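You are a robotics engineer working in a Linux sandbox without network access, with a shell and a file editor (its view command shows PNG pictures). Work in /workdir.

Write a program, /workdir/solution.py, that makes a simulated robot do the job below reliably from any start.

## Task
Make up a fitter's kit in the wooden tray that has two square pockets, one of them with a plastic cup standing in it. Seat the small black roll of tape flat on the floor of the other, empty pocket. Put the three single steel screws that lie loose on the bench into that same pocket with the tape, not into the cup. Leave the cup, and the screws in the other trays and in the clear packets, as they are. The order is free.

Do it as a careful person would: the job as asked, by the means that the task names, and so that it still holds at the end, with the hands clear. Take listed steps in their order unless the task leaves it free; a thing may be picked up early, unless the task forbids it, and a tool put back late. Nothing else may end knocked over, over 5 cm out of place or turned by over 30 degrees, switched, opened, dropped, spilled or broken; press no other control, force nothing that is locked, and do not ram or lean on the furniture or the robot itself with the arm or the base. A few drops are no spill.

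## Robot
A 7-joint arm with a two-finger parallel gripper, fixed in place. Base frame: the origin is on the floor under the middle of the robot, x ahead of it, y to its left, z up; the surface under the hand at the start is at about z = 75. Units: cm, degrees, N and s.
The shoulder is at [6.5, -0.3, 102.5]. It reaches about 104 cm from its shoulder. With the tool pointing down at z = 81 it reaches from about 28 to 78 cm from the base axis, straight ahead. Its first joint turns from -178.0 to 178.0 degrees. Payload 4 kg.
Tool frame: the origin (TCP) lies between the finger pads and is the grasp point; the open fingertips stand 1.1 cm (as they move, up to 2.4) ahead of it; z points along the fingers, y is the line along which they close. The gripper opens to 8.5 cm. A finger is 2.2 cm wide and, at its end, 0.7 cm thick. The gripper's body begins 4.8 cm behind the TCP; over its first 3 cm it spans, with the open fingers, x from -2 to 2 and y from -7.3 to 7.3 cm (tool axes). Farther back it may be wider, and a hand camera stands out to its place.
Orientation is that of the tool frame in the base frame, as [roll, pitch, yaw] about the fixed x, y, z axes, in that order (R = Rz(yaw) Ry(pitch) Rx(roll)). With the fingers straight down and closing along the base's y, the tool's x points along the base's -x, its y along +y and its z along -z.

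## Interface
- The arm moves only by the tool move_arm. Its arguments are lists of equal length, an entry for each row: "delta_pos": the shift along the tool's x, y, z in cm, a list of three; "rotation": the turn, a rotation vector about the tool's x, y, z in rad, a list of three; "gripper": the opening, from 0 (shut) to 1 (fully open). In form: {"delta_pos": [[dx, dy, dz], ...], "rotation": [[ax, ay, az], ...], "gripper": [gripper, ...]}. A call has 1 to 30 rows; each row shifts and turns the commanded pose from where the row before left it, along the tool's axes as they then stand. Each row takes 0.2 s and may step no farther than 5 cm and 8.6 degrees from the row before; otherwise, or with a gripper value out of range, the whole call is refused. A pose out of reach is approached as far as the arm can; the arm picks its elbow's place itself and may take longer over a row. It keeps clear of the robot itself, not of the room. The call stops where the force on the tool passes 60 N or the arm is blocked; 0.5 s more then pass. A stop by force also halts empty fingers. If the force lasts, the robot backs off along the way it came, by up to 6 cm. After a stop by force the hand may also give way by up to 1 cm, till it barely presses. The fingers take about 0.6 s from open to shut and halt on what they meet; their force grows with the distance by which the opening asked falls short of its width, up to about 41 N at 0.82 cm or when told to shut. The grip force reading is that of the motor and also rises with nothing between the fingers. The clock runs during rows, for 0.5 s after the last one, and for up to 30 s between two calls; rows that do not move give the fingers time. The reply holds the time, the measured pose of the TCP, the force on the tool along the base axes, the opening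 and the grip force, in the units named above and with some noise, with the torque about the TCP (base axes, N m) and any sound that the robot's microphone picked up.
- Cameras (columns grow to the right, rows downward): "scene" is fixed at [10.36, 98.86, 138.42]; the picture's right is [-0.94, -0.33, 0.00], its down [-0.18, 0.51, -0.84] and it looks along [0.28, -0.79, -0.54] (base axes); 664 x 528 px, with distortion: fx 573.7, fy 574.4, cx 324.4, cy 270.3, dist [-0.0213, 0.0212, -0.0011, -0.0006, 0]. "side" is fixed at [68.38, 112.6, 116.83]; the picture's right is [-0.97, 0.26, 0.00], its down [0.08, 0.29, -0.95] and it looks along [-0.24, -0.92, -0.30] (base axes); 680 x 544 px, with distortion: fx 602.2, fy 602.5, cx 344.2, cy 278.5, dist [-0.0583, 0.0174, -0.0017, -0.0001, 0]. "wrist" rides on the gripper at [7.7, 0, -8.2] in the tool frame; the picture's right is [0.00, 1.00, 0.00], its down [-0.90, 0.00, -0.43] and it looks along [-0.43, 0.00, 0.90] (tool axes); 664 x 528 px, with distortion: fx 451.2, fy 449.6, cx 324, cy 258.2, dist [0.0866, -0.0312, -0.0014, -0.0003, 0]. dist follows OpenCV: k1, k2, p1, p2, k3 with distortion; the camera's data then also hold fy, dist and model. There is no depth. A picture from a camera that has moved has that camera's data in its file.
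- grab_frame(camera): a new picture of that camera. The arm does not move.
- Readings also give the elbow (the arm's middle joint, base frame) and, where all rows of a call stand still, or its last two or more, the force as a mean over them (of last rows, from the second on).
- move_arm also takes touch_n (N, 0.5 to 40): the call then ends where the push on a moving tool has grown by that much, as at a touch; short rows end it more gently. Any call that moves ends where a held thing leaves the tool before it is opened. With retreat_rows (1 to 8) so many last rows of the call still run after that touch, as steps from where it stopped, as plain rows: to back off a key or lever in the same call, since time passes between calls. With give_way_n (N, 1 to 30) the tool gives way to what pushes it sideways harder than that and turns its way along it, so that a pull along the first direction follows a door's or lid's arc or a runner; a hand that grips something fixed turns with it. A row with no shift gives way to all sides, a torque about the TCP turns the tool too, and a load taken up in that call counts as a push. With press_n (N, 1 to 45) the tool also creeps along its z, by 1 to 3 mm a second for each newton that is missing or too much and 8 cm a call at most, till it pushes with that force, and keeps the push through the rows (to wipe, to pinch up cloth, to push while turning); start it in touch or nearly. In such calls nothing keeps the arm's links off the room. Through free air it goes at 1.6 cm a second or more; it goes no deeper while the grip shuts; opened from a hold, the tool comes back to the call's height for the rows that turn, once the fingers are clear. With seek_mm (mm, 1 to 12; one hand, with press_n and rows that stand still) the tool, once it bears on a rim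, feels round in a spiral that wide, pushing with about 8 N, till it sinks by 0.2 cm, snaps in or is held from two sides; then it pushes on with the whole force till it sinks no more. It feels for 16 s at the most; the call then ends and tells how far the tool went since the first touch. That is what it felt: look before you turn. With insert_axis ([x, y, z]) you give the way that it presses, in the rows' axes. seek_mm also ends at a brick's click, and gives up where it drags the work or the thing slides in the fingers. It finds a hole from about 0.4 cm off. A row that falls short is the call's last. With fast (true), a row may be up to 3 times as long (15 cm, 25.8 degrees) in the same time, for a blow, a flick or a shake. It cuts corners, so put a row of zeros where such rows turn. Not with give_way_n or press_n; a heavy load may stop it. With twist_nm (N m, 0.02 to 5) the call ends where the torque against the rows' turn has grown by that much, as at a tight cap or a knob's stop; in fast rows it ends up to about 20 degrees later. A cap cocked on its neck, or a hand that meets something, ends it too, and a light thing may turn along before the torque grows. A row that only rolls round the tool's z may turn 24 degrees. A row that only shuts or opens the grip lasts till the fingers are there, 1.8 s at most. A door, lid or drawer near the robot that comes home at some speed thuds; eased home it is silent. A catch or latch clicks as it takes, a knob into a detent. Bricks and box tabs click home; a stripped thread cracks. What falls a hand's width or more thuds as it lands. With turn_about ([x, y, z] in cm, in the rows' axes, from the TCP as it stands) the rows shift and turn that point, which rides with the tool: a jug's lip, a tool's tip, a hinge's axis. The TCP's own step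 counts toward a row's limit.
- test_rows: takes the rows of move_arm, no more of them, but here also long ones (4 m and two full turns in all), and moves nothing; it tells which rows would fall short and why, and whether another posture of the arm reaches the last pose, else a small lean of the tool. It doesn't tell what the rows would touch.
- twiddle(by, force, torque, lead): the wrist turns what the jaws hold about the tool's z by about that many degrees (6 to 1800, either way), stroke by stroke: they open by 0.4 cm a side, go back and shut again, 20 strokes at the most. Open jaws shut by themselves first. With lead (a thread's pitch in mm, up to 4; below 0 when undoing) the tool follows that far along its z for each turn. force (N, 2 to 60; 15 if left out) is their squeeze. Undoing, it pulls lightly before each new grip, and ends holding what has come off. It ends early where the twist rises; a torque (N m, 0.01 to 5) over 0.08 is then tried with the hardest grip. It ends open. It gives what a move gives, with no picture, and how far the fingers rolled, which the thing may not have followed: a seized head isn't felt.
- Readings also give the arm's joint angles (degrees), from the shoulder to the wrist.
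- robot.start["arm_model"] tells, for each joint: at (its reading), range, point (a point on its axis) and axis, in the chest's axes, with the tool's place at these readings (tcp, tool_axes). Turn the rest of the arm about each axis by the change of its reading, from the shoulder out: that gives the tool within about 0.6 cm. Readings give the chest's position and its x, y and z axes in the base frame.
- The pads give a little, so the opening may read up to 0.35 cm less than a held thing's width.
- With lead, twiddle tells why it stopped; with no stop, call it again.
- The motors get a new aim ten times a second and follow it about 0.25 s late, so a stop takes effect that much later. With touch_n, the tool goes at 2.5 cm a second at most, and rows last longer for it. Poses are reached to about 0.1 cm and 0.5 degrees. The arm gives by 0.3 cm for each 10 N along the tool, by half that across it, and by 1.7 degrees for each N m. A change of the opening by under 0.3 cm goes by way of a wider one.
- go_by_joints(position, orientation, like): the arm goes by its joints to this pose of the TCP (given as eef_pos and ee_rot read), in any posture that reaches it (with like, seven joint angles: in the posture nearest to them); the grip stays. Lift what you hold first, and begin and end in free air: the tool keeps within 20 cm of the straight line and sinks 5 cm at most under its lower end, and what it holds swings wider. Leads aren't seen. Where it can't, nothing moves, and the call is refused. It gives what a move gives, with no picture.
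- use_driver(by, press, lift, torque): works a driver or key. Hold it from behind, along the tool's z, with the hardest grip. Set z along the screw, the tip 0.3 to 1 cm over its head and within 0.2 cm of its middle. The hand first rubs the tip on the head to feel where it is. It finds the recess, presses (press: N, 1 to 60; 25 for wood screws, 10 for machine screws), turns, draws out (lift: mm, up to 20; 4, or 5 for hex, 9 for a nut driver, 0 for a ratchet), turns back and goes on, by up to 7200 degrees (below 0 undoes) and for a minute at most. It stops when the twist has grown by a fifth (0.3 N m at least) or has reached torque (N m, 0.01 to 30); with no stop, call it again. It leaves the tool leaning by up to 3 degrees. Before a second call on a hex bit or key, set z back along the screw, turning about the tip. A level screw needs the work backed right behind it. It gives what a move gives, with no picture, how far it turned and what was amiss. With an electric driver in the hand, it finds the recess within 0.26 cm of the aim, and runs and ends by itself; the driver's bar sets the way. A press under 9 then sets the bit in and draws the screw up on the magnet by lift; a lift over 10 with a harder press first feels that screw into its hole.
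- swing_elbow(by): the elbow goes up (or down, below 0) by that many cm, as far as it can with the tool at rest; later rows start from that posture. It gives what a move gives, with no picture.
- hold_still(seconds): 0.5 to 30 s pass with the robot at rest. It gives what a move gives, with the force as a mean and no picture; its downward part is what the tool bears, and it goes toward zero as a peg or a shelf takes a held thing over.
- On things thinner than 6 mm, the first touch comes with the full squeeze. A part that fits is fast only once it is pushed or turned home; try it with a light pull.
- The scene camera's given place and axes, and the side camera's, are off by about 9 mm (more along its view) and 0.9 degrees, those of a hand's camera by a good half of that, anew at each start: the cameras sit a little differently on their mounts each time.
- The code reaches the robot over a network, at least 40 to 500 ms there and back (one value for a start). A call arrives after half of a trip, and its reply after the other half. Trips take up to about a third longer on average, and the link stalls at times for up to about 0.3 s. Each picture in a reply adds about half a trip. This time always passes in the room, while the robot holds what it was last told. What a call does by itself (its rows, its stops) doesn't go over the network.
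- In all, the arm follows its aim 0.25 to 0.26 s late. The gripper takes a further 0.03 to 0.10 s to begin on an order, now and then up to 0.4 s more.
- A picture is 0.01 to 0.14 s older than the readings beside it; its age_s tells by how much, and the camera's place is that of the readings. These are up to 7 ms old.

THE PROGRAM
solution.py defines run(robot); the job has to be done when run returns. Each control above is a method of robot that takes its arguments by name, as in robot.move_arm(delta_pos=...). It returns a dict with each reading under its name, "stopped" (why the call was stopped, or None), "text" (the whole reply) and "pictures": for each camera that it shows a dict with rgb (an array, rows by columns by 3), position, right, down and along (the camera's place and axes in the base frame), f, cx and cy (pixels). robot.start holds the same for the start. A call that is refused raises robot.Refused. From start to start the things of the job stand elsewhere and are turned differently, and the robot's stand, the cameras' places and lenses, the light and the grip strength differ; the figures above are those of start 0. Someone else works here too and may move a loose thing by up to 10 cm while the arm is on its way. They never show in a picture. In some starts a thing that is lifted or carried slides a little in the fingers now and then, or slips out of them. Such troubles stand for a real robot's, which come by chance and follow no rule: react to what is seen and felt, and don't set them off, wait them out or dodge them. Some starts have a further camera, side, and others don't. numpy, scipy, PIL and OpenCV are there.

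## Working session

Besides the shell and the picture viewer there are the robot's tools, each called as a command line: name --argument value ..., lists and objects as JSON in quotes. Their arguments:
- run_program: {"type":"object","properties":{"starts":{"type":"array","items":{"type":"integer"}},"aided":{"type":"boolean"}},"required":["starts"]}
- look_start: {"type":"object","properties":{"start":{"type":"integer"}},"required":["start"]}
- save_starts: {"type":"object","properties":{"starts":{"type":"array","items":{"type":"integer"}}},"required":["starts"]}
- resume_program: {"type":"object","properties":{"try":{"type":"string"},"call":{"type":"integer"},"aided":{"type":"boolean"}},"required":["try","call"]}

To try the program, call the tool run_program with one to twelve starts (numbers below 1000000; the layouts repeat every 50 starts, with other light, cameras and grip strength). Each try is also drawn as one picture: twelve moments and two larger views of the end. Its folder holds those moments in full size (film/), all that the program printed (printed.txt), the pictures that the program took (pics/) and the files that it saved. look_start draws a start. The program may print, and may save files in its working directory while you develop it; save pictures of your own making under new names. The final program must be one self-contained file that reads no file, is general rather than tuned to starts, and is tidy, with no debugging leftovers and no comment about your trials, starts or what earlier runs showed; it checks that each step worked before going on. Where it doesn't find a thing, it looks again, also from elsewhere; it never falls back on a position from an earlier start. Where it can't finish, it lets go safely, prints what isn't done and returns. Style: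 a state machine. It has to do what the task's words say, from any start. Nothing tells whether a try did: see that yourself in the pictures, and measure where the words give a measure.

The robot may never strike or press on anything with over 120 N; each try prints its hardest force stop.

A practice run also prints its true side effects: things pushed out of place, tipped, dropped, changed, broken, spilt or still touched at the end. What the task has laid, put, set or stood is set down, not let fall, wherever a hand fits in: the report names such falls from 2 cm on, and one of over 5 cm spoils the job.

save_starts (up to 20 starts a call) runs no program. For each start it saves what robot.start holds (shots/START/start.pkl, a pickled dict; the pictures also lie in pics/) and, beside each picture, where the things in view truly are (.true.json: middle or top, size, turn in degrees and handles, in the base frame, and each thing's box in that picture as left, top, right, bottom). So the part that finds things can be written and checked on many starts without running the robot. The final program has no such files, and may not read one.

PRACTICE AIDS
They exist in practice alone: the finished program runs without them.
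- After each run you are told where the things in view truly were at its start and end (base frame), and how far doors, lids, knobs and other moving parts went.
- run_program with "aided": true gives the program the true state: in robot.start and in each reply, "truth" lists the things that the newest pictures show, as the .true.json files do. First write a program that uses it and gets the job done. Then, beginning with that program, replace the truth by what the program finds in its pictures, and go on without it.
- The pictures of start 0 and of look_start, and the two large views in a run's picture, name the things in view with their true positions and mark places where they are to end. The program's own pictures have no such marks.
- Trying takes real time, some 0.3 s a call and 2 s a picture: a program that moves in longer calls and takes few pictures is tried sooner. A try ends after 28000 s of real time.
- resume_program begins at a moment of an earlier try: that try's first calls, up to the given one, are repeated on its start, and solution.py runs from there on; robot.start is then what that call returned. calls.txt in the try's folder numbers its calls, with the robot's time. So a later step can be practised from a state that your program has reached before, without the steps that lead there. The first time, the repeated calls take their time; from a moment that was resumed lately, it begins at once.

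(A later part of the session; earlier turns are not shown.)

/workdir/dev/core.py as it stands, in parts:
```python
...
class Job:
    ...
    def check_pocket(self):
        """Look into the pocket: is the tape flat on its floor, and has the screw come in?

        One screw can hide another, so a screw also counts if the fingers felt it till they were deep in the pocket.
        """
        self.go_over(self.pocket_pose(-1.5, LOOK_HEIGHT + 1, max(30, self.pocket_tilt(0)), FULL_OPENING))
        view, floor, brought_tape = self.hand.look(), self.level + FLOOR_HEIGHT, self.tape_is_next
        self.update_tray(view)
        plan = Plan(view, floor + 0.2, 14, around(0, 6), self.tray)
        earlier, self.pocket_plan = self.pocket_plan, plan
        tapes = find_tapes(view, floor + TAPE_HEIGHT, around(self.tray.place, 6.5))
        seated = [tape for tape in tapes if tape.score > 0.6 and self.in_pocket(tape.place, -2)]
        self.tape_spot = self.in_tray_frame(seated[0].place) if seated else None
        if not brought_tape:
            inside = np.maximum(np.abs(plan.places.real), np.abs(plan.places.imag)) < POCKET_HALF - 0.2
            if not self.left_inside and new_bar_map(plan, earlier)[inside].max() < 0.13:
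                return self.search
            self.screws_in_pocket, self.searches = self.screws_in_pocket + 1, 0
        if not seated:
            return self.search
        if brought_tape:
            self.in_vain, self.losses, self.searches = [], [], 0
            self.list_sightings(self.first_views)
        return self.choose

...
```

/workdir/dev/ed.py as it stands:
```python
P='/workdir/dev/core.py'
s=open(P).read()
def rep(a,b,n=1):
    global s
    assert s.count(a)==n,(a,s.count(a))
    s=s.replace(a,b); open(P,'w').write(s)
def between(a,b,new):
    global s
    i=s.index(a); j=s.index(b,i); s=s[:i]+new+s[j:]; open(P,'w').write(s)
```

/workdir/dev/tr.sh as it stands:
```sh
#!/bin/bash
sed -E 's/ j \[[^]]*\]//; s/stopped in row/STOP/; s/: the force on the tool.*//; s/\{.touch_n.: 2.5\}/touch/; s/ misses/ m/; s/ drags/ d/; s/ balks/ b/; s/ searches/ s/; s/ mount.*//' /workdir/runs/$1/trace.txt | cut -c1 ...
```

run_program --starts '[400,403,405,409,411,414,416,418]'

```text
start 400: the program ran to its end; ended at 303 s after 150 calls; force stops 0; side effects: none; picture: runs/027_start400/film.png
truly, at the start (base frame, cm): black insulating tape middle [24.2, 48.2, 75.9], turned 8.0 degrees; screw middle [37.6, 54.6, 75.2], turned -146.0 degrees; screw middle [33.1, 55.1, 75.2], turned -72.0 degrees; screw middle [25.8, 33.5, 75.2], turned -175.0 degrees; blanking plate middle [51.8, 28.5, 78.2], turned -97.0 degrees; blanking plate middle [45.4, 27.4, 76.8], turned 180.0 degrees; blanking plate middle [50.6, 25.0, 76.5], turned -180.0 degrees; blanking plate middle [50.3, 27.7, 76.6], turned 37.0 degrees; green bottle cap middle [49.1, 21.2, 76.2], turned -90.0 degrees; blanking plate middle [57.6, 26.1, 77.4], turned 152.0 degrees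; blanking plate middle [54.2, 28.9, 76.4], turned -97.0 degrees; fennel sachet middle [50.5, 21.1, 75.4], its own corners [[46.4, 24.6, 75.4], [46.4, 17.6, 75.4], [54.5, 17.6, 75.4], [54.5, 24.6, 75.4]], 100% lying open; socket insert middle [57.1, 27.2, 76.0], turned 7.0 degrees; earbud case lid middle [39.9, 13.2, 77.4], turned to -0.0 degrees (shut 0.0, open 100.0); earbud case middle [39.9, 13.3, 76.0], turned -42.0 degrees; small oil bottle middle [60.3, 14.6, 76.5], turned 111.0 degrees
truly, at the end (base frame, cm): black insulating tape middle [80.1, 12.5, 76.6], turned -60.0 degrees; divided wooden tray near part top [81.4, 12.9, 75.7], turned 10.0 degrees; screw middle [84.3, 13.4, 75.9], turned 102.0 degrees; screw middle [83.2, 13.4, 75.9], turned -81.0 degrees; screw middle [83.7, 13.4, 75.9], turned 105.0 degrees; divided wooden tray middle [85.7, 13.7, 77.9], turned 10.0 degrees; plastic cup middle [90.4, 14.6, 79.5], turned -91.0 degrees; screw tray middle [79.8, 27.7, 77.9], turned -29.0 degrees; oil bottle cap middle [62.4, 15.5, 76.6], turned 111.0 degrees; clear wrapper middle [66.0, 24.4, 75.6], its own corners [[62.2, 24.5, 75.6], [66.6, 20.7, 76.4], [69.8, 24.1, 75.3], [65.3, 28.0, 76.2]], 100% lying open; blanking plate middle [98.3, 17.4, 76.5], turned 32.0 degrees; pink string middle [62.2, 19.1, 75.4]; small oil bottle middle [60.3, 14.6, 76.5], turned 111.0 degrees; blanking plate middle [100.5, 10.8, 76.1], turned 149.0 degrees; blanking plate middle [100.4, 15.3, 75.5], turned 8.0 degrees; piano switch rocker middle [72.5, 34.2, 76.6], turned to -0.0 degrees (shut 0.0, open 10.0)
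truly, parts that move: earbud case lid turns from 0 (shut) to 100 (open) degrees: -0 at the start, -0 to -0 on the way, -0 at the end; piano switch rocker turns from 0 (shut) to 10 (open) degrees: 0 at the start, 0 to 0 on the way, 0 at the end; piano switch rocker turns from 0 (shut) to 10 (open) degrees: 0 at the start, 0 to 0 on the way, 0 at the end; piano switch rocker turns from 0 (shut) to 10 (open) degrees: -0 at the start, -0 to -0 on the way, -0 at the end
V | i T c a s k | i p c FAULT@(68.76,14.38) DROP SEARCH | i p c a s k | i p c a s k | i p c a s k | .

start 403: the program ran to its end; ended at 358 s after 192 calls; force stops 0; side effects: none; picture: runs/027_start403/film.png
truly, at the start (base frame, cm): black insulating tape middle [34.3, 43.2, 75.9], turned -146.0 degrees; screw middle [45.6, 40.8, 75.2], turned 89.0 degrees; screw middle [37.8, 73.6, 75.2], turned 58.0 degrees; screw middle [48.7, 65.4, 75.2], turned -92.0 degrees; earbud case lid middle [44.9, 18.2, 77.4], turned to -0.0 degrees (shut 0.0, open 100.0); earbud case middle [44.9, 18.3, 76.0], turned -42.0 degrees; black phone middle [54.9, 15.1, 75.9], turned -71.0 degrees; green bottle cap middle [54.1, 26.2, 76.2], turned -90.0 degrees; fennel sachet middle [55.5, 26.1, 75.4], its own corners [[51.4, 29.6, 75.4], [51.4, 22.6, 75.4], [59.5, 22.6, 75.4], [59.5, 29.6, 75.4]], 100% lying open; blanking plate middle [50.4, 32.4, 76.8], turned 180.0 degrees; spare phone middle [36.4, 28.2, 75.5], turned -82.0 degrees; blanking plate middle [55.6, 30.0, 76.5], turned -180.0 degrees; blanking plate middle [56.8, 33.5, 78.2], turned -97.0 degrees; blanking plate middle [55.3, 32.7, 76.6], turned 37.0 degrees; small oil bottle middle [65.3, 19.6, 76.5], turned 111.0 degrees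; blanking plate middle [62.6, 31.1, 77.4], turned 152.0 degrees
truly, at the end (base frame, cm): black insulating tape middle [84.9, 16.9, 76.6], turned 168.0 degrees; divided wooden tray near part top [86.4, 17.4, 75.7], turned 12.0 degrees; screw middle [89.1, 18.0, 75.9], turned 104.0 degrees; screw middle [88.7, 17.8, 75.9], turned 109.0 degrees; screw middle [88.2, 17.6, 75.9], turned 117.0 degrees; divided wooden tray middle [90.6, 18.3, 77.9], turned 12.0 degrees; plastic cup middle [95.2, 19.3, 79.5], turned -89.0 degrees; screw tray middle [84.8, 32.7, 77.9], turned -29.0 degrees; oil bottle cap middle [67.4, 20.5, 76.6], turned 111.0 degrees; clear wrapper middle [71.0, 29.4, 75.6], its own corners [[67.2, 29.5, 75.6], [71.6, 25.7, 76.4], [74.8, 29.1, 75.3], [70.3, 33.0, 76.2]], 100% lying open; blanking plate middle [103.3, 22.4, 76.5], turned 32.0 degrees; small oil bottle middle [65.3, 19.6, 76.5], turned 111.0 degrees; pink string middle [67.2, 24.1, 75.4]; blanking plate middle [105.5, 15.8, 76.1], turned 149.0 degrees; blanking plate middle [105.4, 20.3, 75.5], turned 8.0 degrees; blanking plate middle [107.4, 18.2, 76.5], turned -32.0 degrees
truly, parts that move: earbud case lid turns from 0 (shut) to 100 (open) degrees: -0 at the start, -0 to -0 on the way, -0 at the end; piano switch rocker turns from 0 (shut) to 10 (open) degrees: 0 at the start, 0 to 0 on the way, 0 at the end; piano switch rocker turns from 0 (shut) to 10 (open) degrees: 0 at the start, 0 to 0 on the way, 0 at the end; piano switch rocker turns from 0 (shut) to 10 (open) degrees: -0 at the start, -0 to -0 on the way, -0 at the end; piano switch rocker turns from 0 (shut) to 10 (open) degrees: 0 at the start, 0 to 0 on the way, 0 at the end; piano switch rocker turns from 0 (shut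) to 10 (open) degrees: 0 at the start, 0 to 0 on the way, 0 at the end
V | i T c a s k | i p c a s k | i d i d i p c FAULT@(72.59,22.61) DROP SEARCH | i p c a s k | i d i d i p c a s k | .

start 405: the program ran to its end; ended at 327 s after 181 calls; force stops 0; side effects: none; picture: runs/027_start405/film.png
truly, at the start (base frame, cm): black insulating tape middle [30.1, 56.3, 75.9], turned -156.0 degrees; divided wooden tray near part top [86.5, 12.7, 75.7], turned 11.0 degrees; screw middle [49.9, 61.5, 75.2], turned 126.0 degrees; screw middle [33.5, 70.2, 75.2], turned 48.0 degrees; screw middle [38.9, 43.2, 75.2], turned 157.0 degrees; earbud case lid middle [44.9, 13.2, 77.4], turned to -0.0 degrees (shut 0.0, open 100.0); earbud case middle [44.9, 13.3, 76.0], turned -42.0 degrees; black phone middle [54.9, 10.1, 75.9], turned -71.0 degrees; green bottle cap middle [54.1, 21.2, 76.2], turned -90.0 degrees; spare phone middle [36.4, 23.2, 75.5], turned -82.0 degrees; blanking plate middle [50.4, 27.4, 76.8], turned 180.0 degrees; fennel sachet middle [55.5, 21.1, 75.4], its own corners [[51.4, 24.6, 75.4], [51.4, 17.6, 75.4], [59.5, 17.6, 75.4], [59.5, 24.6, 75.4]], 100% lying open; blanking plate middle [55.6, 25.0, 76.5], turned -180.0 degrees; blanking plate middle [56.8, 28.5, 78.2], turned -97.0 degrees; blanking plate middle [55.3, 27.7, 76.6], turned 37.0 degrees; small oil bottle middle [65.3, 14.6, 76.5], turned 111.0 degrees
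truly, at the end (base frame, cm): black insulating tape middle [85.1, 12.3, 76.6], turned 155.0 degrees; divided wooden tray near part top [86.4, 12.7, 75.7], turned 11.0 degrees; screw middle [88.1, 12.8, 75.9], turned 112.0 degrees; screw middle [89.0, 13.2, 75.9], turned -77.0 degrees; screw middle [88.5, 12.9, 75.9], turned 101.0 degrees; divided wooden tray middle [90.7, 13.5, 77.9], turned 11.0 degrees; plastic cup middle [95.3, 14.5, 79.5], turned -90.0 degrees; screw tray middle [84.8, 27.7, 77.9], turned -29.0 degrees; oil bottle cap middle [67.4, 15.5, 76.6], turned 111.0 degrees; clear wrapper middle [71.0, 24.4, 75.6], its own corners [[67.2, 24.5, 75.6], [71.6, 20.7, 76.4], [74.8, 24.1, 75.3], [70.3, 28.0, 76.2]], 100% lying open; blanking plate middle [103.3, 17.4, 76.5], turned 32.0 degrees; small oil bottle middle [65.3, 14.6, 76.5], turned 111.0 degrees; pink string middle [67.1, 19.1, 75.4]; blanking plate middle [105.5, 10.8, 76.1], turned 149.0 degrees; blanking plate middle [105.4, 15.3, 75.5], turned 8.0 degrees; piano switch rocker middle [77.5, 34.2, 76.6], turned to -0.0 degrees (shut 0.0, open 10.0)
truly, parts that move: earbud case lid turns from 0 (shut) to 100 (open) degrees: -0 at the start, -0 to -0 on the way, -0 at the end; piano switch rocker turns from 0 (shut) to 10 (open) degrees: -0 at the start, -0 to -0 on the way, -0 at the end; piano switch rocker turns from 0 (shut) to 10 (open) degrees: 0 at the start, 0 to 0 on the way, 0 at the end; piano switch rocker turns from 0 (shut) to 10 (open) degrees: 0 at the start, 0 to 0 on the way, 0 at the end; piano switch rocker turns from 0 (shut) to 10 (open) degrees: 0 at the start, 0 to 0 on the way, 0 at the end
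V | i T DROP i T c a s k | i d i p c FAULT@(73.46,15.64) DROP SEARCH | i p c a s k | i d i p c a s k | i p c a s k | .

start 409: the program ran to its end; ended at 332 s after 193 calls; force stops 0; side effects: none; picture: runs/027_start409/film.png
truly, at the start (base frame, cm): black insulating tape middle [36.6, 50.3, 75.9], turned -141.0 degrees; screw middle [40.4, 59.7, 75.2], turned -18.0 degrees; screw middle [36.9, 56.3, 75.2], turned 99.0 degrees; screw middle [23.2, 32.4, 75.2], turned -57.0 degrees; earbud case lid middle [39.9, 13.2, 77.4], turned to -0.0 degrees (shut 0.0, open 100.0); black phone middle [49.9, 10.1, 75.9], turned -71.0 degrees; earbud case middle [39.9, 13.3, 76.0], turned -42.0 degrees; green bottle cap middle [49.1, 21.2, 76.2], turned -90.0 degrees; fennel sachet middle [50.5, 21.1, 75.4], its own corners [[46.4, 24.6, 75.4], [46.4, 17.6, 75.4], [54.5, 17.6, 75.4], [54.5, 24.6, 75.4]], 100% lying open; small oil bottle middle [60.3, 14.6, 76.5], turned 111.0 degrees; blanking plate middle [50.6, 25.0, 76.5], turned -180.0 degrees; blanking plate middle [51.8, 28.5, 78.2], turned -97.0 degrees; blanking plate middle [45.4, 27.4, 76.8], turned 180.0 degrees; oil bottle cap middle [62.4, 15.5, 76.6], turned 111.0 degrees; blanking plate middle [50.3, 27.7, 76.6], turned 37.0 degrees; blanking plate middle [57.6, 26.1, 77.4], turned 152.0 degrees
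truly, at the end (base frame, cm): black insulating tape middle [80.1, 12.3, 76.6], turned 156.0 degrees; divided wooden tray near part top [81.4, 12.6, 75.7], turned 12.0 degrees; screw middle [83.4, 13.3, 75.9], turned -76.0 degrees; screw middle [84.1, 13.1, 75.9], turned 102.0 degrees; screw middle [84.0, 12.9, 76.3], turned -64.0 degrees; divided wooden tray middle [85.7, 13.5, 77.9], turned 12.0 degrees; plastic cup middle [90.3, 14.4, 79.5], turned -90.0 degrees; screw tray middle [79.8, 27.7, 77.9], turned -29.0 degrees; oil bottle cap middle [62.4, 15.5, 76.6], turned 111.0 degrees; clear wrapper middle [66.0, 24.4, 75.6], its own corners [[62.1, 24.5, 75.5], [66.6, 20.7, 76.4], [69.8, 24.1, 75.3], [65.3, 28.1, 76.1]], 100% lying open; pink string middle [62.3, 18.9, 75.4]; small oil bottle middle [60.3, 14.6, 76.5], turned 111.0 degrees; blanking plate middle [98.3, 17.4, 76.5], turned 32.0 degrees; blanking plate middle [100.5, 10.8, 76.1], turned 149.0 degrees; blanking plate middle [100.4, 15.3, 75.5], turned 8.0 degrees; piano switch rocker middle [72.5, 34.2, 76.6], turned to -0.0 degrees (shut 0.0, open 10.0)
truly, parts that move: earbud case lid turns from 0 (shut) to 100 (open) degrees: -0 at the start, -0 to -0 on the way, -0 at the end; piano switch rocker turns from 0 (shut) to 10 (open) degrees: 0 at the start, 0 to 0 on the way, 0 at the end; piano switch rocker turns from 0 (shut) to 10 (open) degrees: 0 at the start, 0 to 0 on the way, 0 at the end; piano switch rocker turns from 0 (shut) to 10 (open) degrees: -0 at the start, -0 to -0 on the way, -0 at the end; piano switch rocker turns from 0 (shut) to 10 (open) degrees: -0 at the start, -0 to -0 on the way, -0 at the end
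V | i T c DROP i | SEARCH | i T DROP i T c a s k | i p c a s k | i p c a s k | i p c FAULT@(68.44,17.22) DROP SEARCH | i p c a s k | .

start 411: the program ran to its end; ended at 330 s after 179 calls; force stops 0; side effects: none; picture: runs/027_start411/film.png
truly, at the start (base frame, cm): black insulating tape middle [29.2, 27.3, 75.9], turned 103.0 degrees; divided wooden tray near part top [81.5, 7.7, 75.7], turned 11.0 degrees; screw middle [45.0, 54.4, 75.2], turned -47.0 degrees; screw middle [45.9, 67.3, 75.2], turned -145.0 degrees; screw middle [26.1, 33.2, 75.2], turned 63.0 degrees; blanking plate middle [45.4, 22.4, 76.8], turned 180.0 degrees; spare phone middle [31.4, 18.2, 75.5], turned -82.0 degrees; blanking plate middle [51.8, 23.5, 78.2], turned -97.0 degrees; blanking plate middle [50.3, 22.7, 76.6], turned 37.0 degrees; blanking plate middle [50.6, 20.0, 76.5], turned -180.0 degrees; green bottle cap middle [49.1, 16.2, 76.2], turned -90.0 degrees; blanking plate middle [54.2, 23.9, 76.4], turned -97.0 degrees; earbud case lid middle [39.9, 8.2, 77.4], turned to -0.0 degrees (shut 0.0, open 100.0); fennel sachet middle [50.5, 16.1, 75.4], its own corners [[46.4, 19.6, 75.4], [46.4, 12.6, 75.4], [54.5, 12.6, 75.4], [54.5, 19.6, 75.4]], 100% lying open; earbud case middle [39.9, 8.3, 76.0], turned -42.0 degrees; blanking plate middle [57.6, 21.1, 77.4], turned 152.0 degrees
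truly, at the end (base frame, cm): black insulating tape middle [80.1, 7.3, 76.6], turned 65.0 degrees; divided wooden tray near part top [81.5, 7.6, 75.7], turned 12.0 degrees; screw middle [84.6, 8.4, 75.9], turned -84.0 degrees; screw middle [83.2, 7.7, 75.9], turned 110.0 degrees; screw middle [84.1, 8.0, 75.9], turned 99.0 degrees; divided wooden tray middle [85.8, 8.5, 77.9], turned 12.0 degrees; plastic cup middle [90.4, 9.4, 79.5], turned -90.0 degrees; screw tray middle [79.8, 22.7, 77.9], turned -29.0 degrees; oil bottle cap middle [62.4, 10.5, 76.6], turned 111.0 degrees; clear wrapper middle [65.7, 19.3, 75.5], its own corners [[61.8, 19.2, 75.6], [66.5, 15.7, 76.4], [69.5, 19.3, 75.3], [64.7, 23.0, 75.8]], 100% lying open; small oil bottle middle [60.3, 9.6, 76.5], turned 111.0 degrees; pink string middle [62.2, 14.1, 75.4]; blanking plate middle [98.3, 12.4, 76.5], turned 32.0 degrees; blanking plate middle [100.5, 5.8, 76.1], turned 149.0 degrees; blanking plate middle [100.4, 10.3, 75.5], turned 8.0 degrees; piano switch rocker middle [72.5, 29.2, 76.6], turned to -0.0 degrees (shut 0.0, open 10.0)
truly, parts that move: earbud case lid turns from 0 (shut) to 100 (open) degrees: -0 at the start, -0 to -0 on the way, -0 at the end; piano switch rocker turns from 0 (shut) to 10 (open) degrees: 0 at the start, 0 to 0 on the way, 0 at the end; piano switch rocker turns from 0 (shut) to 10 (open) degrees: 0 at the start, 0 to 0 on the way, 0 at the end; piano switch rocker turns from 0 (shut) to 10 (open) degrees: 0 at the start, 0 to 0 on the way, -0 at the end; piano switch rocker turns from 0 (shut) to 10 (open) degrees: 0 at the start, 0 to 0 on the way, 0 at the end
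V | i T c a s k | i p c FAULT@(68.66,12.17) DROP SEARCH | i p c a s k | i p i d i p c a s k | i d i p c a s k | .

start 414: the program ran to its end; ended at 298 s after 153 calls; force stops 0; side effects: none; picture: runs/027_start414/film.png
truly, at the start (base frame, cm): black insulating tape middle [50.1, 39.9, 76.0], turned 6.0 degrees; divided wooden tray near part top [86.5, 7.7, 75.7], turned 11.0 degrees; screw middle [42.9, 54.1, 75.2], turned 30.0 degrees; screw middle [50.0, 48.5, 75.2], turned 117.0 degrees; screw middle [30.1, 47.2, 75.2], turned -34.0 degrees; jute sacking middle [57.4, -14.4, 76.0], its own corners [[37.2, 8.5, 75.3], [46.9, -44.6, 75.2], [79.9, -38.6, 75.4], [69.6, 12.3, 75.4]], 70% lying open; black phone middle [54.9, 5.1, 75.9], turned -71.0 degrees; earbud case lid middle [44.9, 8.2, 77.4], turned to -0.0 degrees (shut 0.0, open 100.0); earbud case middle [44.9, 8.3, 76.0], turned -42.0 degrees; small oil bottle middle [65.3, 9.6, 76.5], turned 111.0 degrees; oil bottle cap middle [67.4, 10.5, 76.6], turned 111.0 degrees; green bottle cap middle [54.1, 16.2, 76.2], turned -90.0 degrees; fennel sachet middle [55.5, 16.1, 75.4], its own corners [[51.4, 19.6, 75.4], [51.4, 12.6, 75.4], [59.5, 12.6, 75.4], [59.5, 19.6, 75.4]], 100% lying open; pink string middle [67.2, 14.1, 75.4]; blanking plate middle [55.6, 20.0, 76.5], turned -180.0 degrees; blanking plate middle [62.6, 21.1, 77.4], turned 152.0 degrees
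truly, at the end (base frame, cm): black insulating tape middle [85.1, 7.1, 76.6], turned -24.0 degrees; divided wooden tray near part top [86.3, 7.5, 75.7], turned 12.0 degrees; screw middle [88.5, 7.9, 75.9], turned -80.0 degrees; screw middle [89.1, 8.0, 75.9], turned 100.0 degrees; screw middle [88.9, 8.0, 76.3], turned -58.0 degrees; divided wooden tray middle [90.6, 8.4, 77.9], turned 12.0 degrees; plastic cup middle [95.2, 9.4, 79.5], turned -89.0 degrees; screw tray middle [84.8, 22.7, 77.9], turned -29.0 degrees; oil bottle cap middle [67.4, 10.5, 76.6], turned 111.0 degrees; clear wrapper middle [71.0, 19.4, 75.6], its own corners [[67.2, 19.5, 75.6], [71.6, 15.7, 76.4], [74.8, 19.1, 75.3], [70.3, 23.0, 76.2]], 100% lying open; blanking plate middle [103.3, 12.4, 76.5], turned 32.0 degrees; pink string middle [67.4, 13.9, 75.4]; small oil bottle middle [65.3, 9.6, 76.5], turned 111.0 degrees; blanking plate middle [105.5, 5.8, 76.1], turned 149.0 degrees; blanking plate middle [105.4, 10.3, 75.5], turned 8.0 degrees; blanking plate middle [107.4, 8.2, 76.5], turned -32.0 degrees
truly, parts that move: earbud case lid turns from 0 (shut) to 100 (open) degrees: -0 at the start, -0 to -0 on the way, -0 at the end; piano switch rocker turns from 0 (shut) to 10 (open) degrees: -0 at the start, -0 to -0 on the way, -0 at the end; piano switch rocker turns from 0 (shut) to 10 (open) degrees: 0 at the start, 0 to 0 on the way, 0 at the end; piano switch rocker turns from 0 (shut) to 10 (open) degrees: 0 at the start, 0 to 0 on the way, 0 at the end
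V | i T c a s k | i p c FAULT@(74.06,11.27) DROP SEARCH | i p c a s k | i p c a s k | i p c a s k | .

start 416: the program ran to its end; ended at 270 s after 147 calls; force stops 0; side effects: none; picture: runs/027_start416/film.png
truly, at the start (base frame, cm): black insulating tape middle [25.2, 27.3, 75.9], turned -27.0 degrees; divided wooden tray near part top [81.5, 7.7, 75.7], turned 11.0 degrees; screw middle [45.1, 37.0, 75.2], turned -162.0 degrees; screw middle [39.4, 38.7, 75.2], turned 21.0 degrees; screw middle [36.8, 45.7, 75.2], turned -153.0 degrees; jute sacking middle [52.4, -14.4, 76.0], its own corners [[32.2, 8.5, 75.3], [41.9, -44.6, 75.2], [74.9, -38.6, 75.4], [64.6, 12.3, 75.4]], 70% lying open; black phone middle [49.9, 5.1, 75.9], turned -71.0 degrees; earbud case lid middle [39.9, 8.2, 77.4], turned to -0.0 degrees (shut 0.0, open 100.0); earbud case middle [39.9, 8.3, 76.0], turned -42.0 degrees; small oil bottle middle [60.3, 9.6, 76.5], turned 111.0 degrees; oil bottle cap middle [62.4, 10.5, 76.6], turned 111.0 degrees; green bottle cap middle [49.1, 16.2, 76.2], turned -90.0 degrees; fennel sachet middle [50.5, 16.1, 75.4], its own corners [[46.4, 19.6, 75.4], [46.4, 12.6, 75.4], [54.5, 12.6, 75.4], [54.5, 19.6, 75.4]], 100% lying open; pink string middle [62.2, 14.1, 75.4]
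truly, at the end (base frame, cm): black insulating tape middle [79.9, 7.7, 76.6], turned -69.0 degrees; divided wooden tray near part top [81.3, 8.0, 75.7], turned 10.0 degrees; screw middle [83.6, 8.3, 76.3], turned 101.0 degrees; screw middle [83.6, 8.3, 75.9], turned -84.0 degrees; screw middle [84.1, 8.5, 75.9], turned 100.0 degrees; divided wooden tray middle [85.6, 8.7, 77.9], turned 10.0 degrees; plastic cup middle [90.3, 9.5, 79.5], turned -91.0 degrees; screw tray middle [79.8, 22.7, 77.9], turned -29.0 degrees; oil bottle cap middle [62.4, 10.5, 76.6], turned 111.0 degrees; clear wrapper middle [66.0, 19.4, 75.6], its own corners [[62.2, 19.5, 75.6], [66.6, 15.7, 76.4], [69.8, 19.1, 75.3], [65.3, 23.0, 76.2]], 100% lying open; pink string middle [62.2, 14.1, 75.4]; small oil bottle middle [60.3, 9.6, 76.5], turned 111.0 degrees; blanking plate middle [98.3, 12.4, 76.5], turned 32.0 degrees; blanking plate middle [100.5, 5.8, 76.1], turned 149.0 degrees; piano switch rocker middle [72.5, 29.2, 76.6], turned to -0.0 degrees (shut 0.0, open 10.0); blanking plate middle [100.4, 10.3, 75.5], turned 8.0 degrees
truly, parts that move: earbud case lid turns from 0 (shut) to 100 (open) degrees: -0 at the start, -0 to -0 on the way, -0 at the end; piano switch rocker turns from 0 (shut) to 10 (open) degrees: 0 at the start, 0 to 0 on the way, 0 at the end; piano switch rocker turns from 0 (shut) to 10 (open) degrees: 0 at the start, 0 to 0 on the way, 0 at the end; piano switch rocker turns from 0 (shut) to 10 (open) degrees: 0 at the start, 0 to 0 on the way, -0 at the end; piano switch rocker turns from 0 (shut) to 10 (open) degrees: -0 at the start, -0 to -0 on the way, -0 at the end
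V | i T c a s k | i p c FAULT@(68.82,12.27) DROP SEARCH | i p c a s k | i p c a s k | i p c a s k | .

start 418: the program ran to its end; ended at 342 s after 198 calls; force stops 0; side effects: none; picture: runs/027_start418/film.png
truly, at the start (base frame, cm): black insulating tape middle [30.4, 58.7, 75.9], turned 146.0 degrees; screw middle [37.4, 65.8, 75.2], turned -100.0 degrees; screw middle [36.2, 52.8, 75.2], turned -111.0 degrees; screw middle [32.1, 35.0, 75.2], turned -116.0 degrees; earbud case lid middle [44.9, 13.2, 77.4], turned to -0.0 degrees (shut 0.0, open 100.0); earbud case middle [44.9, 13.3, 76.0], turned -42.0 degrees; jute sacking middle [57.4, -9.4, 76.0], its own corners [[37.2, 13.5, 75.3], [46.9, -39.6, 75.2], [79.9, -33.6, 75.4], [69.6, 17.3, 75.4]], 70% lying open; black phone middle [54.9, 10.1, 75.9], turned -71.0 degrees; green bottle cap middle [54.1, 21.2, 76.2], turned -90.0 degrees
truly, at the end (base frame, cm): black insulating tape middle [84.8, 12.6, 76.6], turned 130.0 degrees; divided wooden tray near part top [86.2, 12.9, 75.7], turned 11.0 degrees; screw middle [88.6, 13.6, 75.9], turned -79.0 degrees; screw middle [88.0, 13.4, 75.9], turned -97.0 degrees; screw middle [89.2, 13.5, 75.9], turned -74.0 degrees; divided wooden tray middle [90.5, 13.7, 77.9], turned 11.0 degrees; plastic cup middle [95.2, 14.6, 79.5], turned -90.0 degrees; screw tray middle [84.8, 27.7, 77.9], turned -29.0 degrees; oil bottle cap middle [67.4, 15.5, 76.6], turned 111.0 degrees; clear wrapper middle [71.0, 24.4, 75.6], its own corners [[67.2, 24.5, 75.6], [71.6, 20.7, 76.4], [74.8, 24.1, 75.3], [70.3, 28.0, 76.2]], 100% lying open; small oil bottle middle [65.3, 14.6, 76.5], turned 111.0 degrees; pink string middle [67.2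, 19.1, 75.4]; blanking plate middle [103.3, 17.4, 76.5], turned 32.0 degrees; blanking plate middle [105.5, 10.8, 76.1], turned 149.0 degrees; piano switch rocker middle [77.5, 34.2, 76.6], turned to -0.0 degrees (shut 0.0, open 10.0); blanking plate middle [105.4, 15.3, 75.5], turned 8.0 degrees
truly, parts that move: earbud case lid turns from 0 (shut) to 100 (open) degrees: -0 at the start, -0 to -0 on the way, -0 at the end; piano switch rocker turns from 0 (shut) to 10 (open) degrees: -0 at the start, -0 to -0 on the way, -0 at the end; piano switch rocker turns from 0 (shut) to 10 (open) degrees: 0 at the start, 0 to 0 on the way, 0 at the end; piano switch rocker turns from 0 (shut) to 10 (open) degrees: 0 at the start, 0 to 0 on the way, 0 at the end; piano switch rocker turns from 0 (shut) to 10 (open) degrees: 0 at the start, 0 to 0 on the way, 0 at the end
V | i T i i T c a s k | i p c FAULT@(73.82,15.06) DROP SEARCH | i p c a s k | i p c a s k | i d i p i d i p c a s k | .
```

```bash
cd /workdir && for r in 027_start405 027_start409; do echo == $r; dev/tr.sh $r | awk '/^INSPECT/{f=1} /^AIM/{exit} f' | grep -vE "open 8\." | cut -c1-125; done; for r in 027_start411 027_start418; do echo == $r; dev/tr.sh $r | awk '/^PINCH/{buf=""} {buf=buf "\n" $0} /^INSPECT m 1 /{if(!d){print buf; d=1}}' | grep -vE "open 8\." | cut -c1-110;  dev/tr.sh $r | grep -A9 "^PINCH_SCREW m 1" | cut -c1-110; done
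```

```text
== 027_start405
INSPECT m 0 d 0 b 0 s 0 in 0
  target (30.19,56.33) 0 s0.92 
GRIP_TAPE m 0 d 0 b 0 s 0 in 0
   t48 tip [30.25 56.64 82.09] err 0.11 F [0.8, -0.2, -0.1] open 6.85/0N  
   t51 tip [30.32 56.5  76.36] err 0.18 F [0.0, 0.1, -0.3] open 6.80/0N touch 
   t53 tip [30.37 56.64 75.98] err 0.05 F [0.3, -0.2, -0.3] open 4.78/28N  
   t54 tip [30.39 56.87 81.6 ] err 0.06 F [-0.6, -0.3, 0.0] open 3.85/0N  
AFTER_DROP m 0 d 0 b 0 s 0 in 0
   t55 tip [30.39 56.89 81.62] err 1.20 F [0.0, 0.5, 0.3] open 3.81/0N  STOP 1: the held thing left the tool; th
   t56 tip [30.38 56.9  82.75] err 0.08 F [-0.8, 0.6, 0.1] open 3.81/0N  
INSPECT m 0 d 0 b 0 s 0 in 0
   t57 tip [30.47 56.92 85.61] err 0.12 F [0.8, -0.2, 0.7] open 3.81/0N  
  target (30.98,56.23) 0 s0.92 
GRIP_TAPE m 0 d 0 b 0 s 0 in 0
   t61 tip [31.1  56.46 82.21] err 0.10 F [-0.8, 0.5, -1.6] open 6.84/0N  
   t64 tip [31.15 56.48 76.37] err 0.12 F [0.5, -0.7, -0.5] open 6.84/0N touch 
   t65 tip [31.23 56.66 75.91] err 0.04 F [-0.3, -0.8, -0.1] open 4.64/31N  
   t66 tip [31.13 56.7  81.77] err 0.09 F [-1.0, 0.4, 0.4] open 4.64/32N  
CARRY m 0 d 0 b 0 s 0 in 0
   t67 tip [31.12 56.71 82.79] err 0.04 F [-0.1, 0.4, -0.5] open 4.64/32N  
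   t69 tip [34.11 63.64 82.66] err 0.20 F [-0.4, 0.3, -0.9] open 4.64/31N  
   t74 tip [75.01 10.31 82.7 ] err 0.22 F [-1.1, -0.2, 0.5] open 4.64/31N  
== 027_start409
INSPECT m 0 d 0 b 0 s 0 in 0
  target (36.55,50.31) 0 s0.95 
GRIP_TAPE m 0 d 0 b 0 s 0 in 0
   t48 tip [36.84 50.57 81.91] err 0.24 F [0.6, 0.1, 0.7] open 6.79/0N  
   t51 tip [36.54 50.82 76.44] err 0.28 F [0.0, -1.0, 0.7] open 6.79/0N touch 
   t52 tip [36.69 50.88 76.06] err 0.13 F [-0.6, -0.6, 0.7] open 4.88/20N  
   t53 tip [36.72 50.76 81.78] err 0.12 F [-0.2, 1.0, -0.6] open 4.88/20N  
CARRY m 0 d 0 b 0 s 0 in 0
   t54 tip [36.72 50.83 82.75] err 0.08 F [-0.3, -0.6, -1.4] open 4.88/21N  
   t55 tip [39.25 55.2  82.84] err 0.16 F [-0.2, 0.5, 0.4] open 4.88/20N  
   t58 tip [54.55 42.27 82.88] err 35.17 F [0.7, -2.5, 0.9] open 3.78/0N  STOP 9: the held thing left the tool; th
AFTER_DROP m 0 d 0 b 0 s 0 in 0
INSPECT m 0 d 0 b 0 s 0 in 0
   t58 tip [54.43 42.46 85.31] err 0.27 F [-0.1, -0.5, 0.3] open 3.78/0N  
  target (54.55,42.27) 0 s1.00 
CHOOSE m 0 d 0 b 0 s 0 in 0
  target (54.55,42.27) 0 s1.00 
SEARCH m 0 d 0 b 0 s 0 in 0
  sightings (44.97,50.26) 0.99 cpu 3.1
CHOOSE m 0 d 0 b 0 s 1 in 0
  target (44.97,50.26) 0 s0.99 
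INSPECT m 0 d 0 b 0 s 1 in 0
  target (45.02,50.24) 0 s0.87 
GRIP_TAPE m 0 d 0 b 0 s 1 in 0
   t98 tip [45.3  50.78 82.1 ] err 0.22 F [-0.5, -0.8, -0.5] open 6.82/0N  
   t101 tip [45.19 50.47 76.4 ] err 0.14 F [0.3, 0.3, 0.1] open 6.82/0N touch 
   t103 tip [45.25 50.55 75.98] err 0.04 F [-0.3, -0.2, -0.4] open 4.68/21N  
   t104 tip [45.38 50.7  81.59] err 0.08 F [0.5, -1.3, 0.1] open 3.65/0N  
AFTER_DROP m 0 d 0 b 0 s 1 in 0
   t105 tip [45.54 50.7  82.34] err 0.48 F [1.1, 0.4, -0.6] open 3.81/0N  STOP 1: the held thing left the tool; th
INSPECT m 0 d 0 b 0 s 0 in 0
   t106 tip [45.44 50.6  85.4 ] err 0.16 F [0.5, -0.4, -0.5] open 3.81/0N  
  target (45.37,50.61) 0 s0.90 
GRIP_TAPE m 0 d 0 b 0 s 0 in 0
   t112 tip [45.67 50.9  82.32] err 0.20 F [-0.7, 1.3, -0.9] open 6.83/0N  
   t114 tip [45.73 50.89 76.36] err 0.13 F [0.4, -0.5, 0.1] open 6.83/0N touch 
   t116 tip [45.68 50.98 75.95] err 0.12 F [-0.2, 0.6, 0.8] open 4.65/20N  
   t118 tip [45.67 50.93 81.91] err 0.27 F [-0.3, -0.3, -1.1] open 4.65/21N  
CARRY m 0 d 0 b 0 s 0 in 0
   t118 tip [45.68 51.   82.68] err 0.12 F [-0.6, 0.2, -0.2] open 4.65/20N  
   t119 tip [45.69 51.   82.71] err 0.11 F [-0.6, -0.3, -0.1] open 4.65/20N  
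   t123 tip [69.41 10.25 82.63] err 0.36 F [0.0, 0.1, -0.3] open 4.65/21N  
== 027_start411

PINCH_SCREW m 0 d 0 b 0 s 0 in 1
   t210 tip [68.63 12.33 81.82] err 0.12 F [0.4, -0.5, 0.4] open 2.88/0N  
   t212 tip [68.89 12.32 75.94] err 0.20 F [0.2, -0.3, -0.5] open 2.88/0N touch 
   t214 tip [68.85 12.29 75.48] err 1.02 F [0.0, 0.5, 0.9] open 2.88/0N touch STOP 6
   t216 tip [68.83 12.33 75.47] err 0.06 F [0.5, -0.2, 1.8] open 2.08/0N  
   t217 tip [68.82 12.33 75.48] err 0.41 F [0.1, -0.5, 1.7] open 2.08/0N touch STOP 4
   t218 tip [68.79 12.33 75.49] err 0.04 F [-1.2, -0.5, 0.7] open 1.59/0N  
   t220 tip [68.81 12.34 75.49] err 0.06 F [0.0, -0.7, 1.2] open 2.88/0N  
   t221 tip [68.66 12.32 81.88] err 0.14 F [0.3, -0.2, 0.0] open 2.88/0N  
INSPECT m 1 d 0 b 0 s 0 in 1
PINCH_SCREW m 1 d 1 b 0 s 0 in 1
   t244 tip [70.58 10.13 81.73] err 0.05 F [-0.1, -0.2, 0.8] open 2.91/0N  
   t246 tip [70.63 10.17 76.11] err 0.08 F [-0.5, -0.2, 0.5] open 2.91/0N touch 
   t249 tip [70.59 10.1  75.19] err 0.72 F [-0.2, 0.0, 0.5] open 2.91/0N touch STOP 8
   t250 tip [70.61 10.1  75.19] err 0.05 F [0.6, -0.8, 0.6] open 2.11/0N  
   t251 tip [70.58 10.1  75.19] err 0.40 F [-0.2, -0.8, 1.3] open 2.11/0N touch STOP 3
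   t253 tip [70.6  10.09 75.19] err 0.02 F [-0.2, 0.2, -0.1] open 1.81/7N  
   t254 tip [70.54 10.13 81.66] err 0.06 F [-0.1, 1.5, -0.8] open 1.81/7N  
CARRY m 1 d 1 b 0 s 0 in 1
   t255 tip [70.48 10.15 82.9 ] err 0.07 F [0.3, 0.6, -0.4] open 1.81/7N  
== 027_start418

SURVEY m 0 d 0 b 0 s 0 in 0
  sightings (30.37,58.84) 0.98 cpu 9.8
  tray (86.51,12.79) 11.2 s0.80 c0.92 level 75.14 offset 0.00
CHOOSE m 0 d 0 b 0 s 0 in 0
  target (30.37,58.84) 0 s0.98 
INSPECT m 0 d 0 b 0 s 0 in 0
  target (30.34,58.76) 0 s0.92 
GRIP_TAPE m 0 d 0 b 0 s 0 in 0
   t49 tip [30.62 58.99 82.27] err 0.26 F [-0.6, -0.8, 1.3] open 6.85/0N  
   t52 tip [30.46 59.04 76.22] err 0.16 F [-0.3, -1.2, -2.0] open 6.82/0N touch 
   t54 tip [30.54 59.22 75.67] err 0.01 F [-0.3, 0.6, 0.4] open 3.82/0N  
   t55 tip [30.46 59.04 76.23] err 0.00 F [0.3, 0.0, 0.1] open 6.82/0N  
   t56 tip [30.46 59.22 82.01] err 0.15 F [0.6, 0.0, -0.1] open 6.82/0N  
INSPECT m 1 d 0 b 0 s 0 in 0
PINCH_SCREW m 1 d 2 b 0 s 0 in 2
   t304 tip [34.55 60.38 81.7 ] err 0.12 F [-0.2, 0.5, 0.7] open 2.93/0N  
   t308 tip [34.33 60.2  75.92] err 0.23 F [0.8, -0.4, 0.5] open 2.93/0N touch 
   t310 tip [34.5  60.25 74.99] err 0.65 F [0.3, -0.7, 0.0] open 2.93/0N touch STOP 7
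   t311 tip [34.52 60.26 74.98] err 0.05 F [-0.8, -0.1, 1.4] open 2.11/0N  
   t312 tip [34.49 60.19 74.98] err 0.41 F [-1.3, -0.6, 0.3] open 2.11/0N touch STOP 4
   t314 tip [34.5  60.18 74.99] err 0.02 F [0.5, 0.4, 0.3] open 1.80/9N  
   t315 tip [34.72 60.29 81.46] err 0.22 F [-0.1, -0.9, -0.1] open 1.80/9N  
CARRY m 1 d 2 b 0 s 0 in 2
   t316 tip [34.49 60.2  82.82] err 0.26 F [-0.9, -0.9, 0.1] open 1.80/9N  
```

```bash
cd /workdir && dev/tr.sh 027_start418 | grep -B22 -A3 "^INSPECT m 1 d 1" | grep -vE "open 8\." | cut -c1-110 | tail -19; python3 - <<'E'
import sys; sys.path.insert(0,'dev')
from ed import *
rep('''        if not seated:
            return self.search
        if brought_tape:
''','''        if not seated:
            return self.search
        if not self.left_inside:
            print(f'Not set down: {"the tape" if brought_tape else "a screw"} slipped and fell into the pocket.')
        if brought_tape:
''')
E
rm -rf dev/__pycache__; sed -n '/^class Job/,/def grip_tape/p' dev/core.py | sed -n '1,40p;78,150p'
```

```text
DRAG_SCREW m 0 d 0 b 0 s 0 in 2
   t260 tip [38.34 68.68 81.9 ] err 0.37 F [-0.1, 0.8, -0.1] open 0.01/22N  
   t263 tip [38.84 68.59 76.14] err 0.24 F [0.3, 0.1, 0.2] open 0.01/22N touch 
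   t266 tip [38.81 68.47 75.13] err 0.63 F [-0.7, 0.0, -0.8] open 0.01/22N touch STOP 9
   t268 tip [36.4  63.39 75.17] err 0.04 F [1.5, 2.0, 3.9] open 0.01/22N {'press_n': 2} 
   t269 tip [36.68 63.87 76.9 ] err 0.28 F [-0.8, -0.1, -0.2] open 0.01/22N  
INSPECT m 0 d 1 b 0 s 0 in 2
   t270 tip [36.77 64.04 85.31] err 0.24 F [-0.3, 0.1, -0.7] open 0.01/22N  
  target (35.73,62.11) 144 s0.30 
PINCH_SCREW m 0 d 1 b 0 s 0 in 2
   t275 tip [35.93 61.78 81.47] err 0.42 F [-0.3, 1.5, 0.2] open 2.93/0N  
   t278 tip [35.49 62.31 76.22] err 0.41 F [-0.2, -0.1, -0.8] open 2.93/0N touch 
   t280 tip [35.54 62.06 74.98] err 0.67 F [0.4, -0.2, 1.3] open 2.93/0N touch STOP 8
   t282 tip [35.58 62.08 74.96] err 0.06 F [0.2, -0.7, 3.0] open 1.75/9N  
   t284 tip [35.6  62.07 74.96] err 0.06 F [-0.6, 0.3, -0.2] open 2.89/0N  
   t285 tip [35.8  62.11 81.65] err 0.07 F [-0.3, -0.7, -0.3] open 2.89/0N  
INSPECT m 1 d 1 b 0 s 0 in 2
   t286 tip [35.93 62.09 85.47] err 0.13 F [0.2, -0.8, 0.1] open 2.89/0N  
  target (35.55,62.27) 144 s0.32 
class Job:
    def __init__(self, robot):
        self.hand = Hand(robot)
        self.level = ROUGH_LEVEL
        self.first_views = {}       # station -> the first view from there
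        self.tray = None
        self.pocket_plan = None     # the pocket as it was last seen from above
        self.tape_spot = None       # where in the pocket the tape is seated
        self.screws_in_pocket = 0
        self.left_inside = False    # whether the last thing left the fingers deep in the pocket
        self.sightings = []         # where the kind of thing that is next may lie, the best first
        self.in_vain = []           # places where it was sought in vain, once for each time
        self.losses = []            # places where one went missing
        self.target = self.target_view = self.missed_at = None
        self.tilt = self.tape_offset = 0
        self.searches = self.misses = self.drags = self.balks = self.hindrances = 0

    def run(self):
        state = self.survey
        for _ in range(250):
            try:
                state = state()
            except Dropped:
                state = self.after_drop
            except (Hindered, self.hand.robot.Refused):
                state = self.after_hindrance
            if state is None:
                break
        self.finish()

    @property
    def tape_is_next(self):
        return self.tape_spot is None

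    @property
    def touched(self):
        """Whether the fingers have been at the target already."""
        return self.misses > 0 or self.drags > 0

    def in_tray_frame(self, place):
    def visit(self, stations):
        """Take a view from each station."""
        self.hand.rise(self.level + 22)
        self.hand.asked, views = FULL_OPENING, {}
        for station in stations:
            distance, way, height, tilt, spin = station
            pose = point(polar(distance, way), ROUGH_LEVEL + height), lean(way, tilt, spin)
            if not views:
                self.hand.unfold(pose)
            self.hand.swing(pose)
            views[station] = self.hand.look()
            self.first_views.setdefault(station, views[station])
        return views

    def detect(self, view, bounds=None, **options):
        """Sightings of the kind of thing that is next, as far as they can be meant."""
        if self.tape_is_next:
            found = find_tapes(view, self.level + TAPE_HEIGHT - 0.1, bounds)
        else:
            found = [s for s in find_screws(view, self.level + 0.1, bounds, **options) if not self.in_tray(s.place)]
        return [s for s in found if radius(s.place) > NEAREST_RADIUS
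                and least_tilt(s.place, self.level + LOOK_HEIGHT, bearing(s.place)) is not None]

    def recognise(self, view, expected):
        """What a close view shows at or near the expected place, or None. A screw that has moved needn't be lone."""
        off = lambda sighting: abs(sighting.place - expected.place)

        def plausible(reach, likely, sure, **options):
            return [s for s in self.detect(view, around(expected.place, 12), **options)
                    if off(s) < reach and s.score > (likely if off(s) < 0.8 else sure)]

        if self.tape_is_next:
            return min(plausible(12, 0.45, 0.6), key=off, default=None)
        found = plausible(3 if expected.fresh else 12, 0.15, 0.22)
        if not found and (expected.fresh or self.touched):
            found = plausible(3 if self.touched else 0.8, 0.09, 0.16, lone=False)[:1]
        return min(found, key=off, default=None)

    def new_screws(self, views):
        """Bars that have turned up near a loss. Two views must agree, and the poorer one gives the score."""
        found = [(station, sighting) for station, view in views.items() if self.first_views[station] is not view
                 for place in self.losses
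                 for sighting in self.detect(view, around(place, 11), earlier=self.first_views[station])]
        return [a._replace(score=min(a.score, b.score))
                for (here, a), (there, b) in combinations(found, 2) if here != there and abs(a.place - b.place) < 0.6]

    def trust(self, sighting):
        """A sighting's score, weighed by whether it is new and by what was tried there."""
        return sighting.score + 0.05 * sighting.fresh - 0.12 * sum(abs(sighting.place - p) < 1 for p in self.in_vain)

    def list_sightings(self, views):
        found = [sighting for view in views.values() for sighting in self.detect(view)]
        if not self.tape_is_next:
            found += self.new_screws(views)
        least = (0.66 if self.tape_is_next else 0.3) - 0.05 * min(self.searches, 2)
        self.sightings = []
        for sighting in sorted(found, key=self.trust, reverse=True):
            if self.trust(sighting) > least and all(abs(sighting.place - s.place) > 1.2 for s in self.sightings):
                self.sightings.append(sighting)

    # The states.

    def survey(self):
        """Look the bench over, calibrate the camera, and find the tray and the tape."""
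        for stations in (OVERVIEW + SLANTED, FARTHER):
            self.visit(stations)
            self.level, agreeing = calibrate(list(self.first_views.values()), self.hand.mount)
            self.tray = find_tray(self.first_views.values(), self.level)
            if self.tray and agreeing > 100:
                self.list_sightings(self.first_views)
                return self.choose
        print('The tray with the cup was not found.')
        return None
```

```bash
cd /workdir && cp dev/core.py solution.py && python3 -m py_compile solution.py && rm -rf __pycache__ && (python3 -m pyflakes solution.py 2>/dev/null; true) && awk 'length>120' solution.py; grep -nE "open\(|pickle|truth|FAULT" solution.py; wc -l solution.py; md5sum solution.py; grep -c "left the tool" runs/027_start409/calls.txt; sed -n '30,34p' runs/027_start409/calls.txt | cut -c1-200
```

```text
922 solution.py
89f7bea1ae38c996922bea71d1a75f3e  solution.py
0
30 54.2 s move_arm
31 55.2 s move_arm
32 57.5 s move_arm
33 58.5 s move_arm
34 60.0 s move_arm
```

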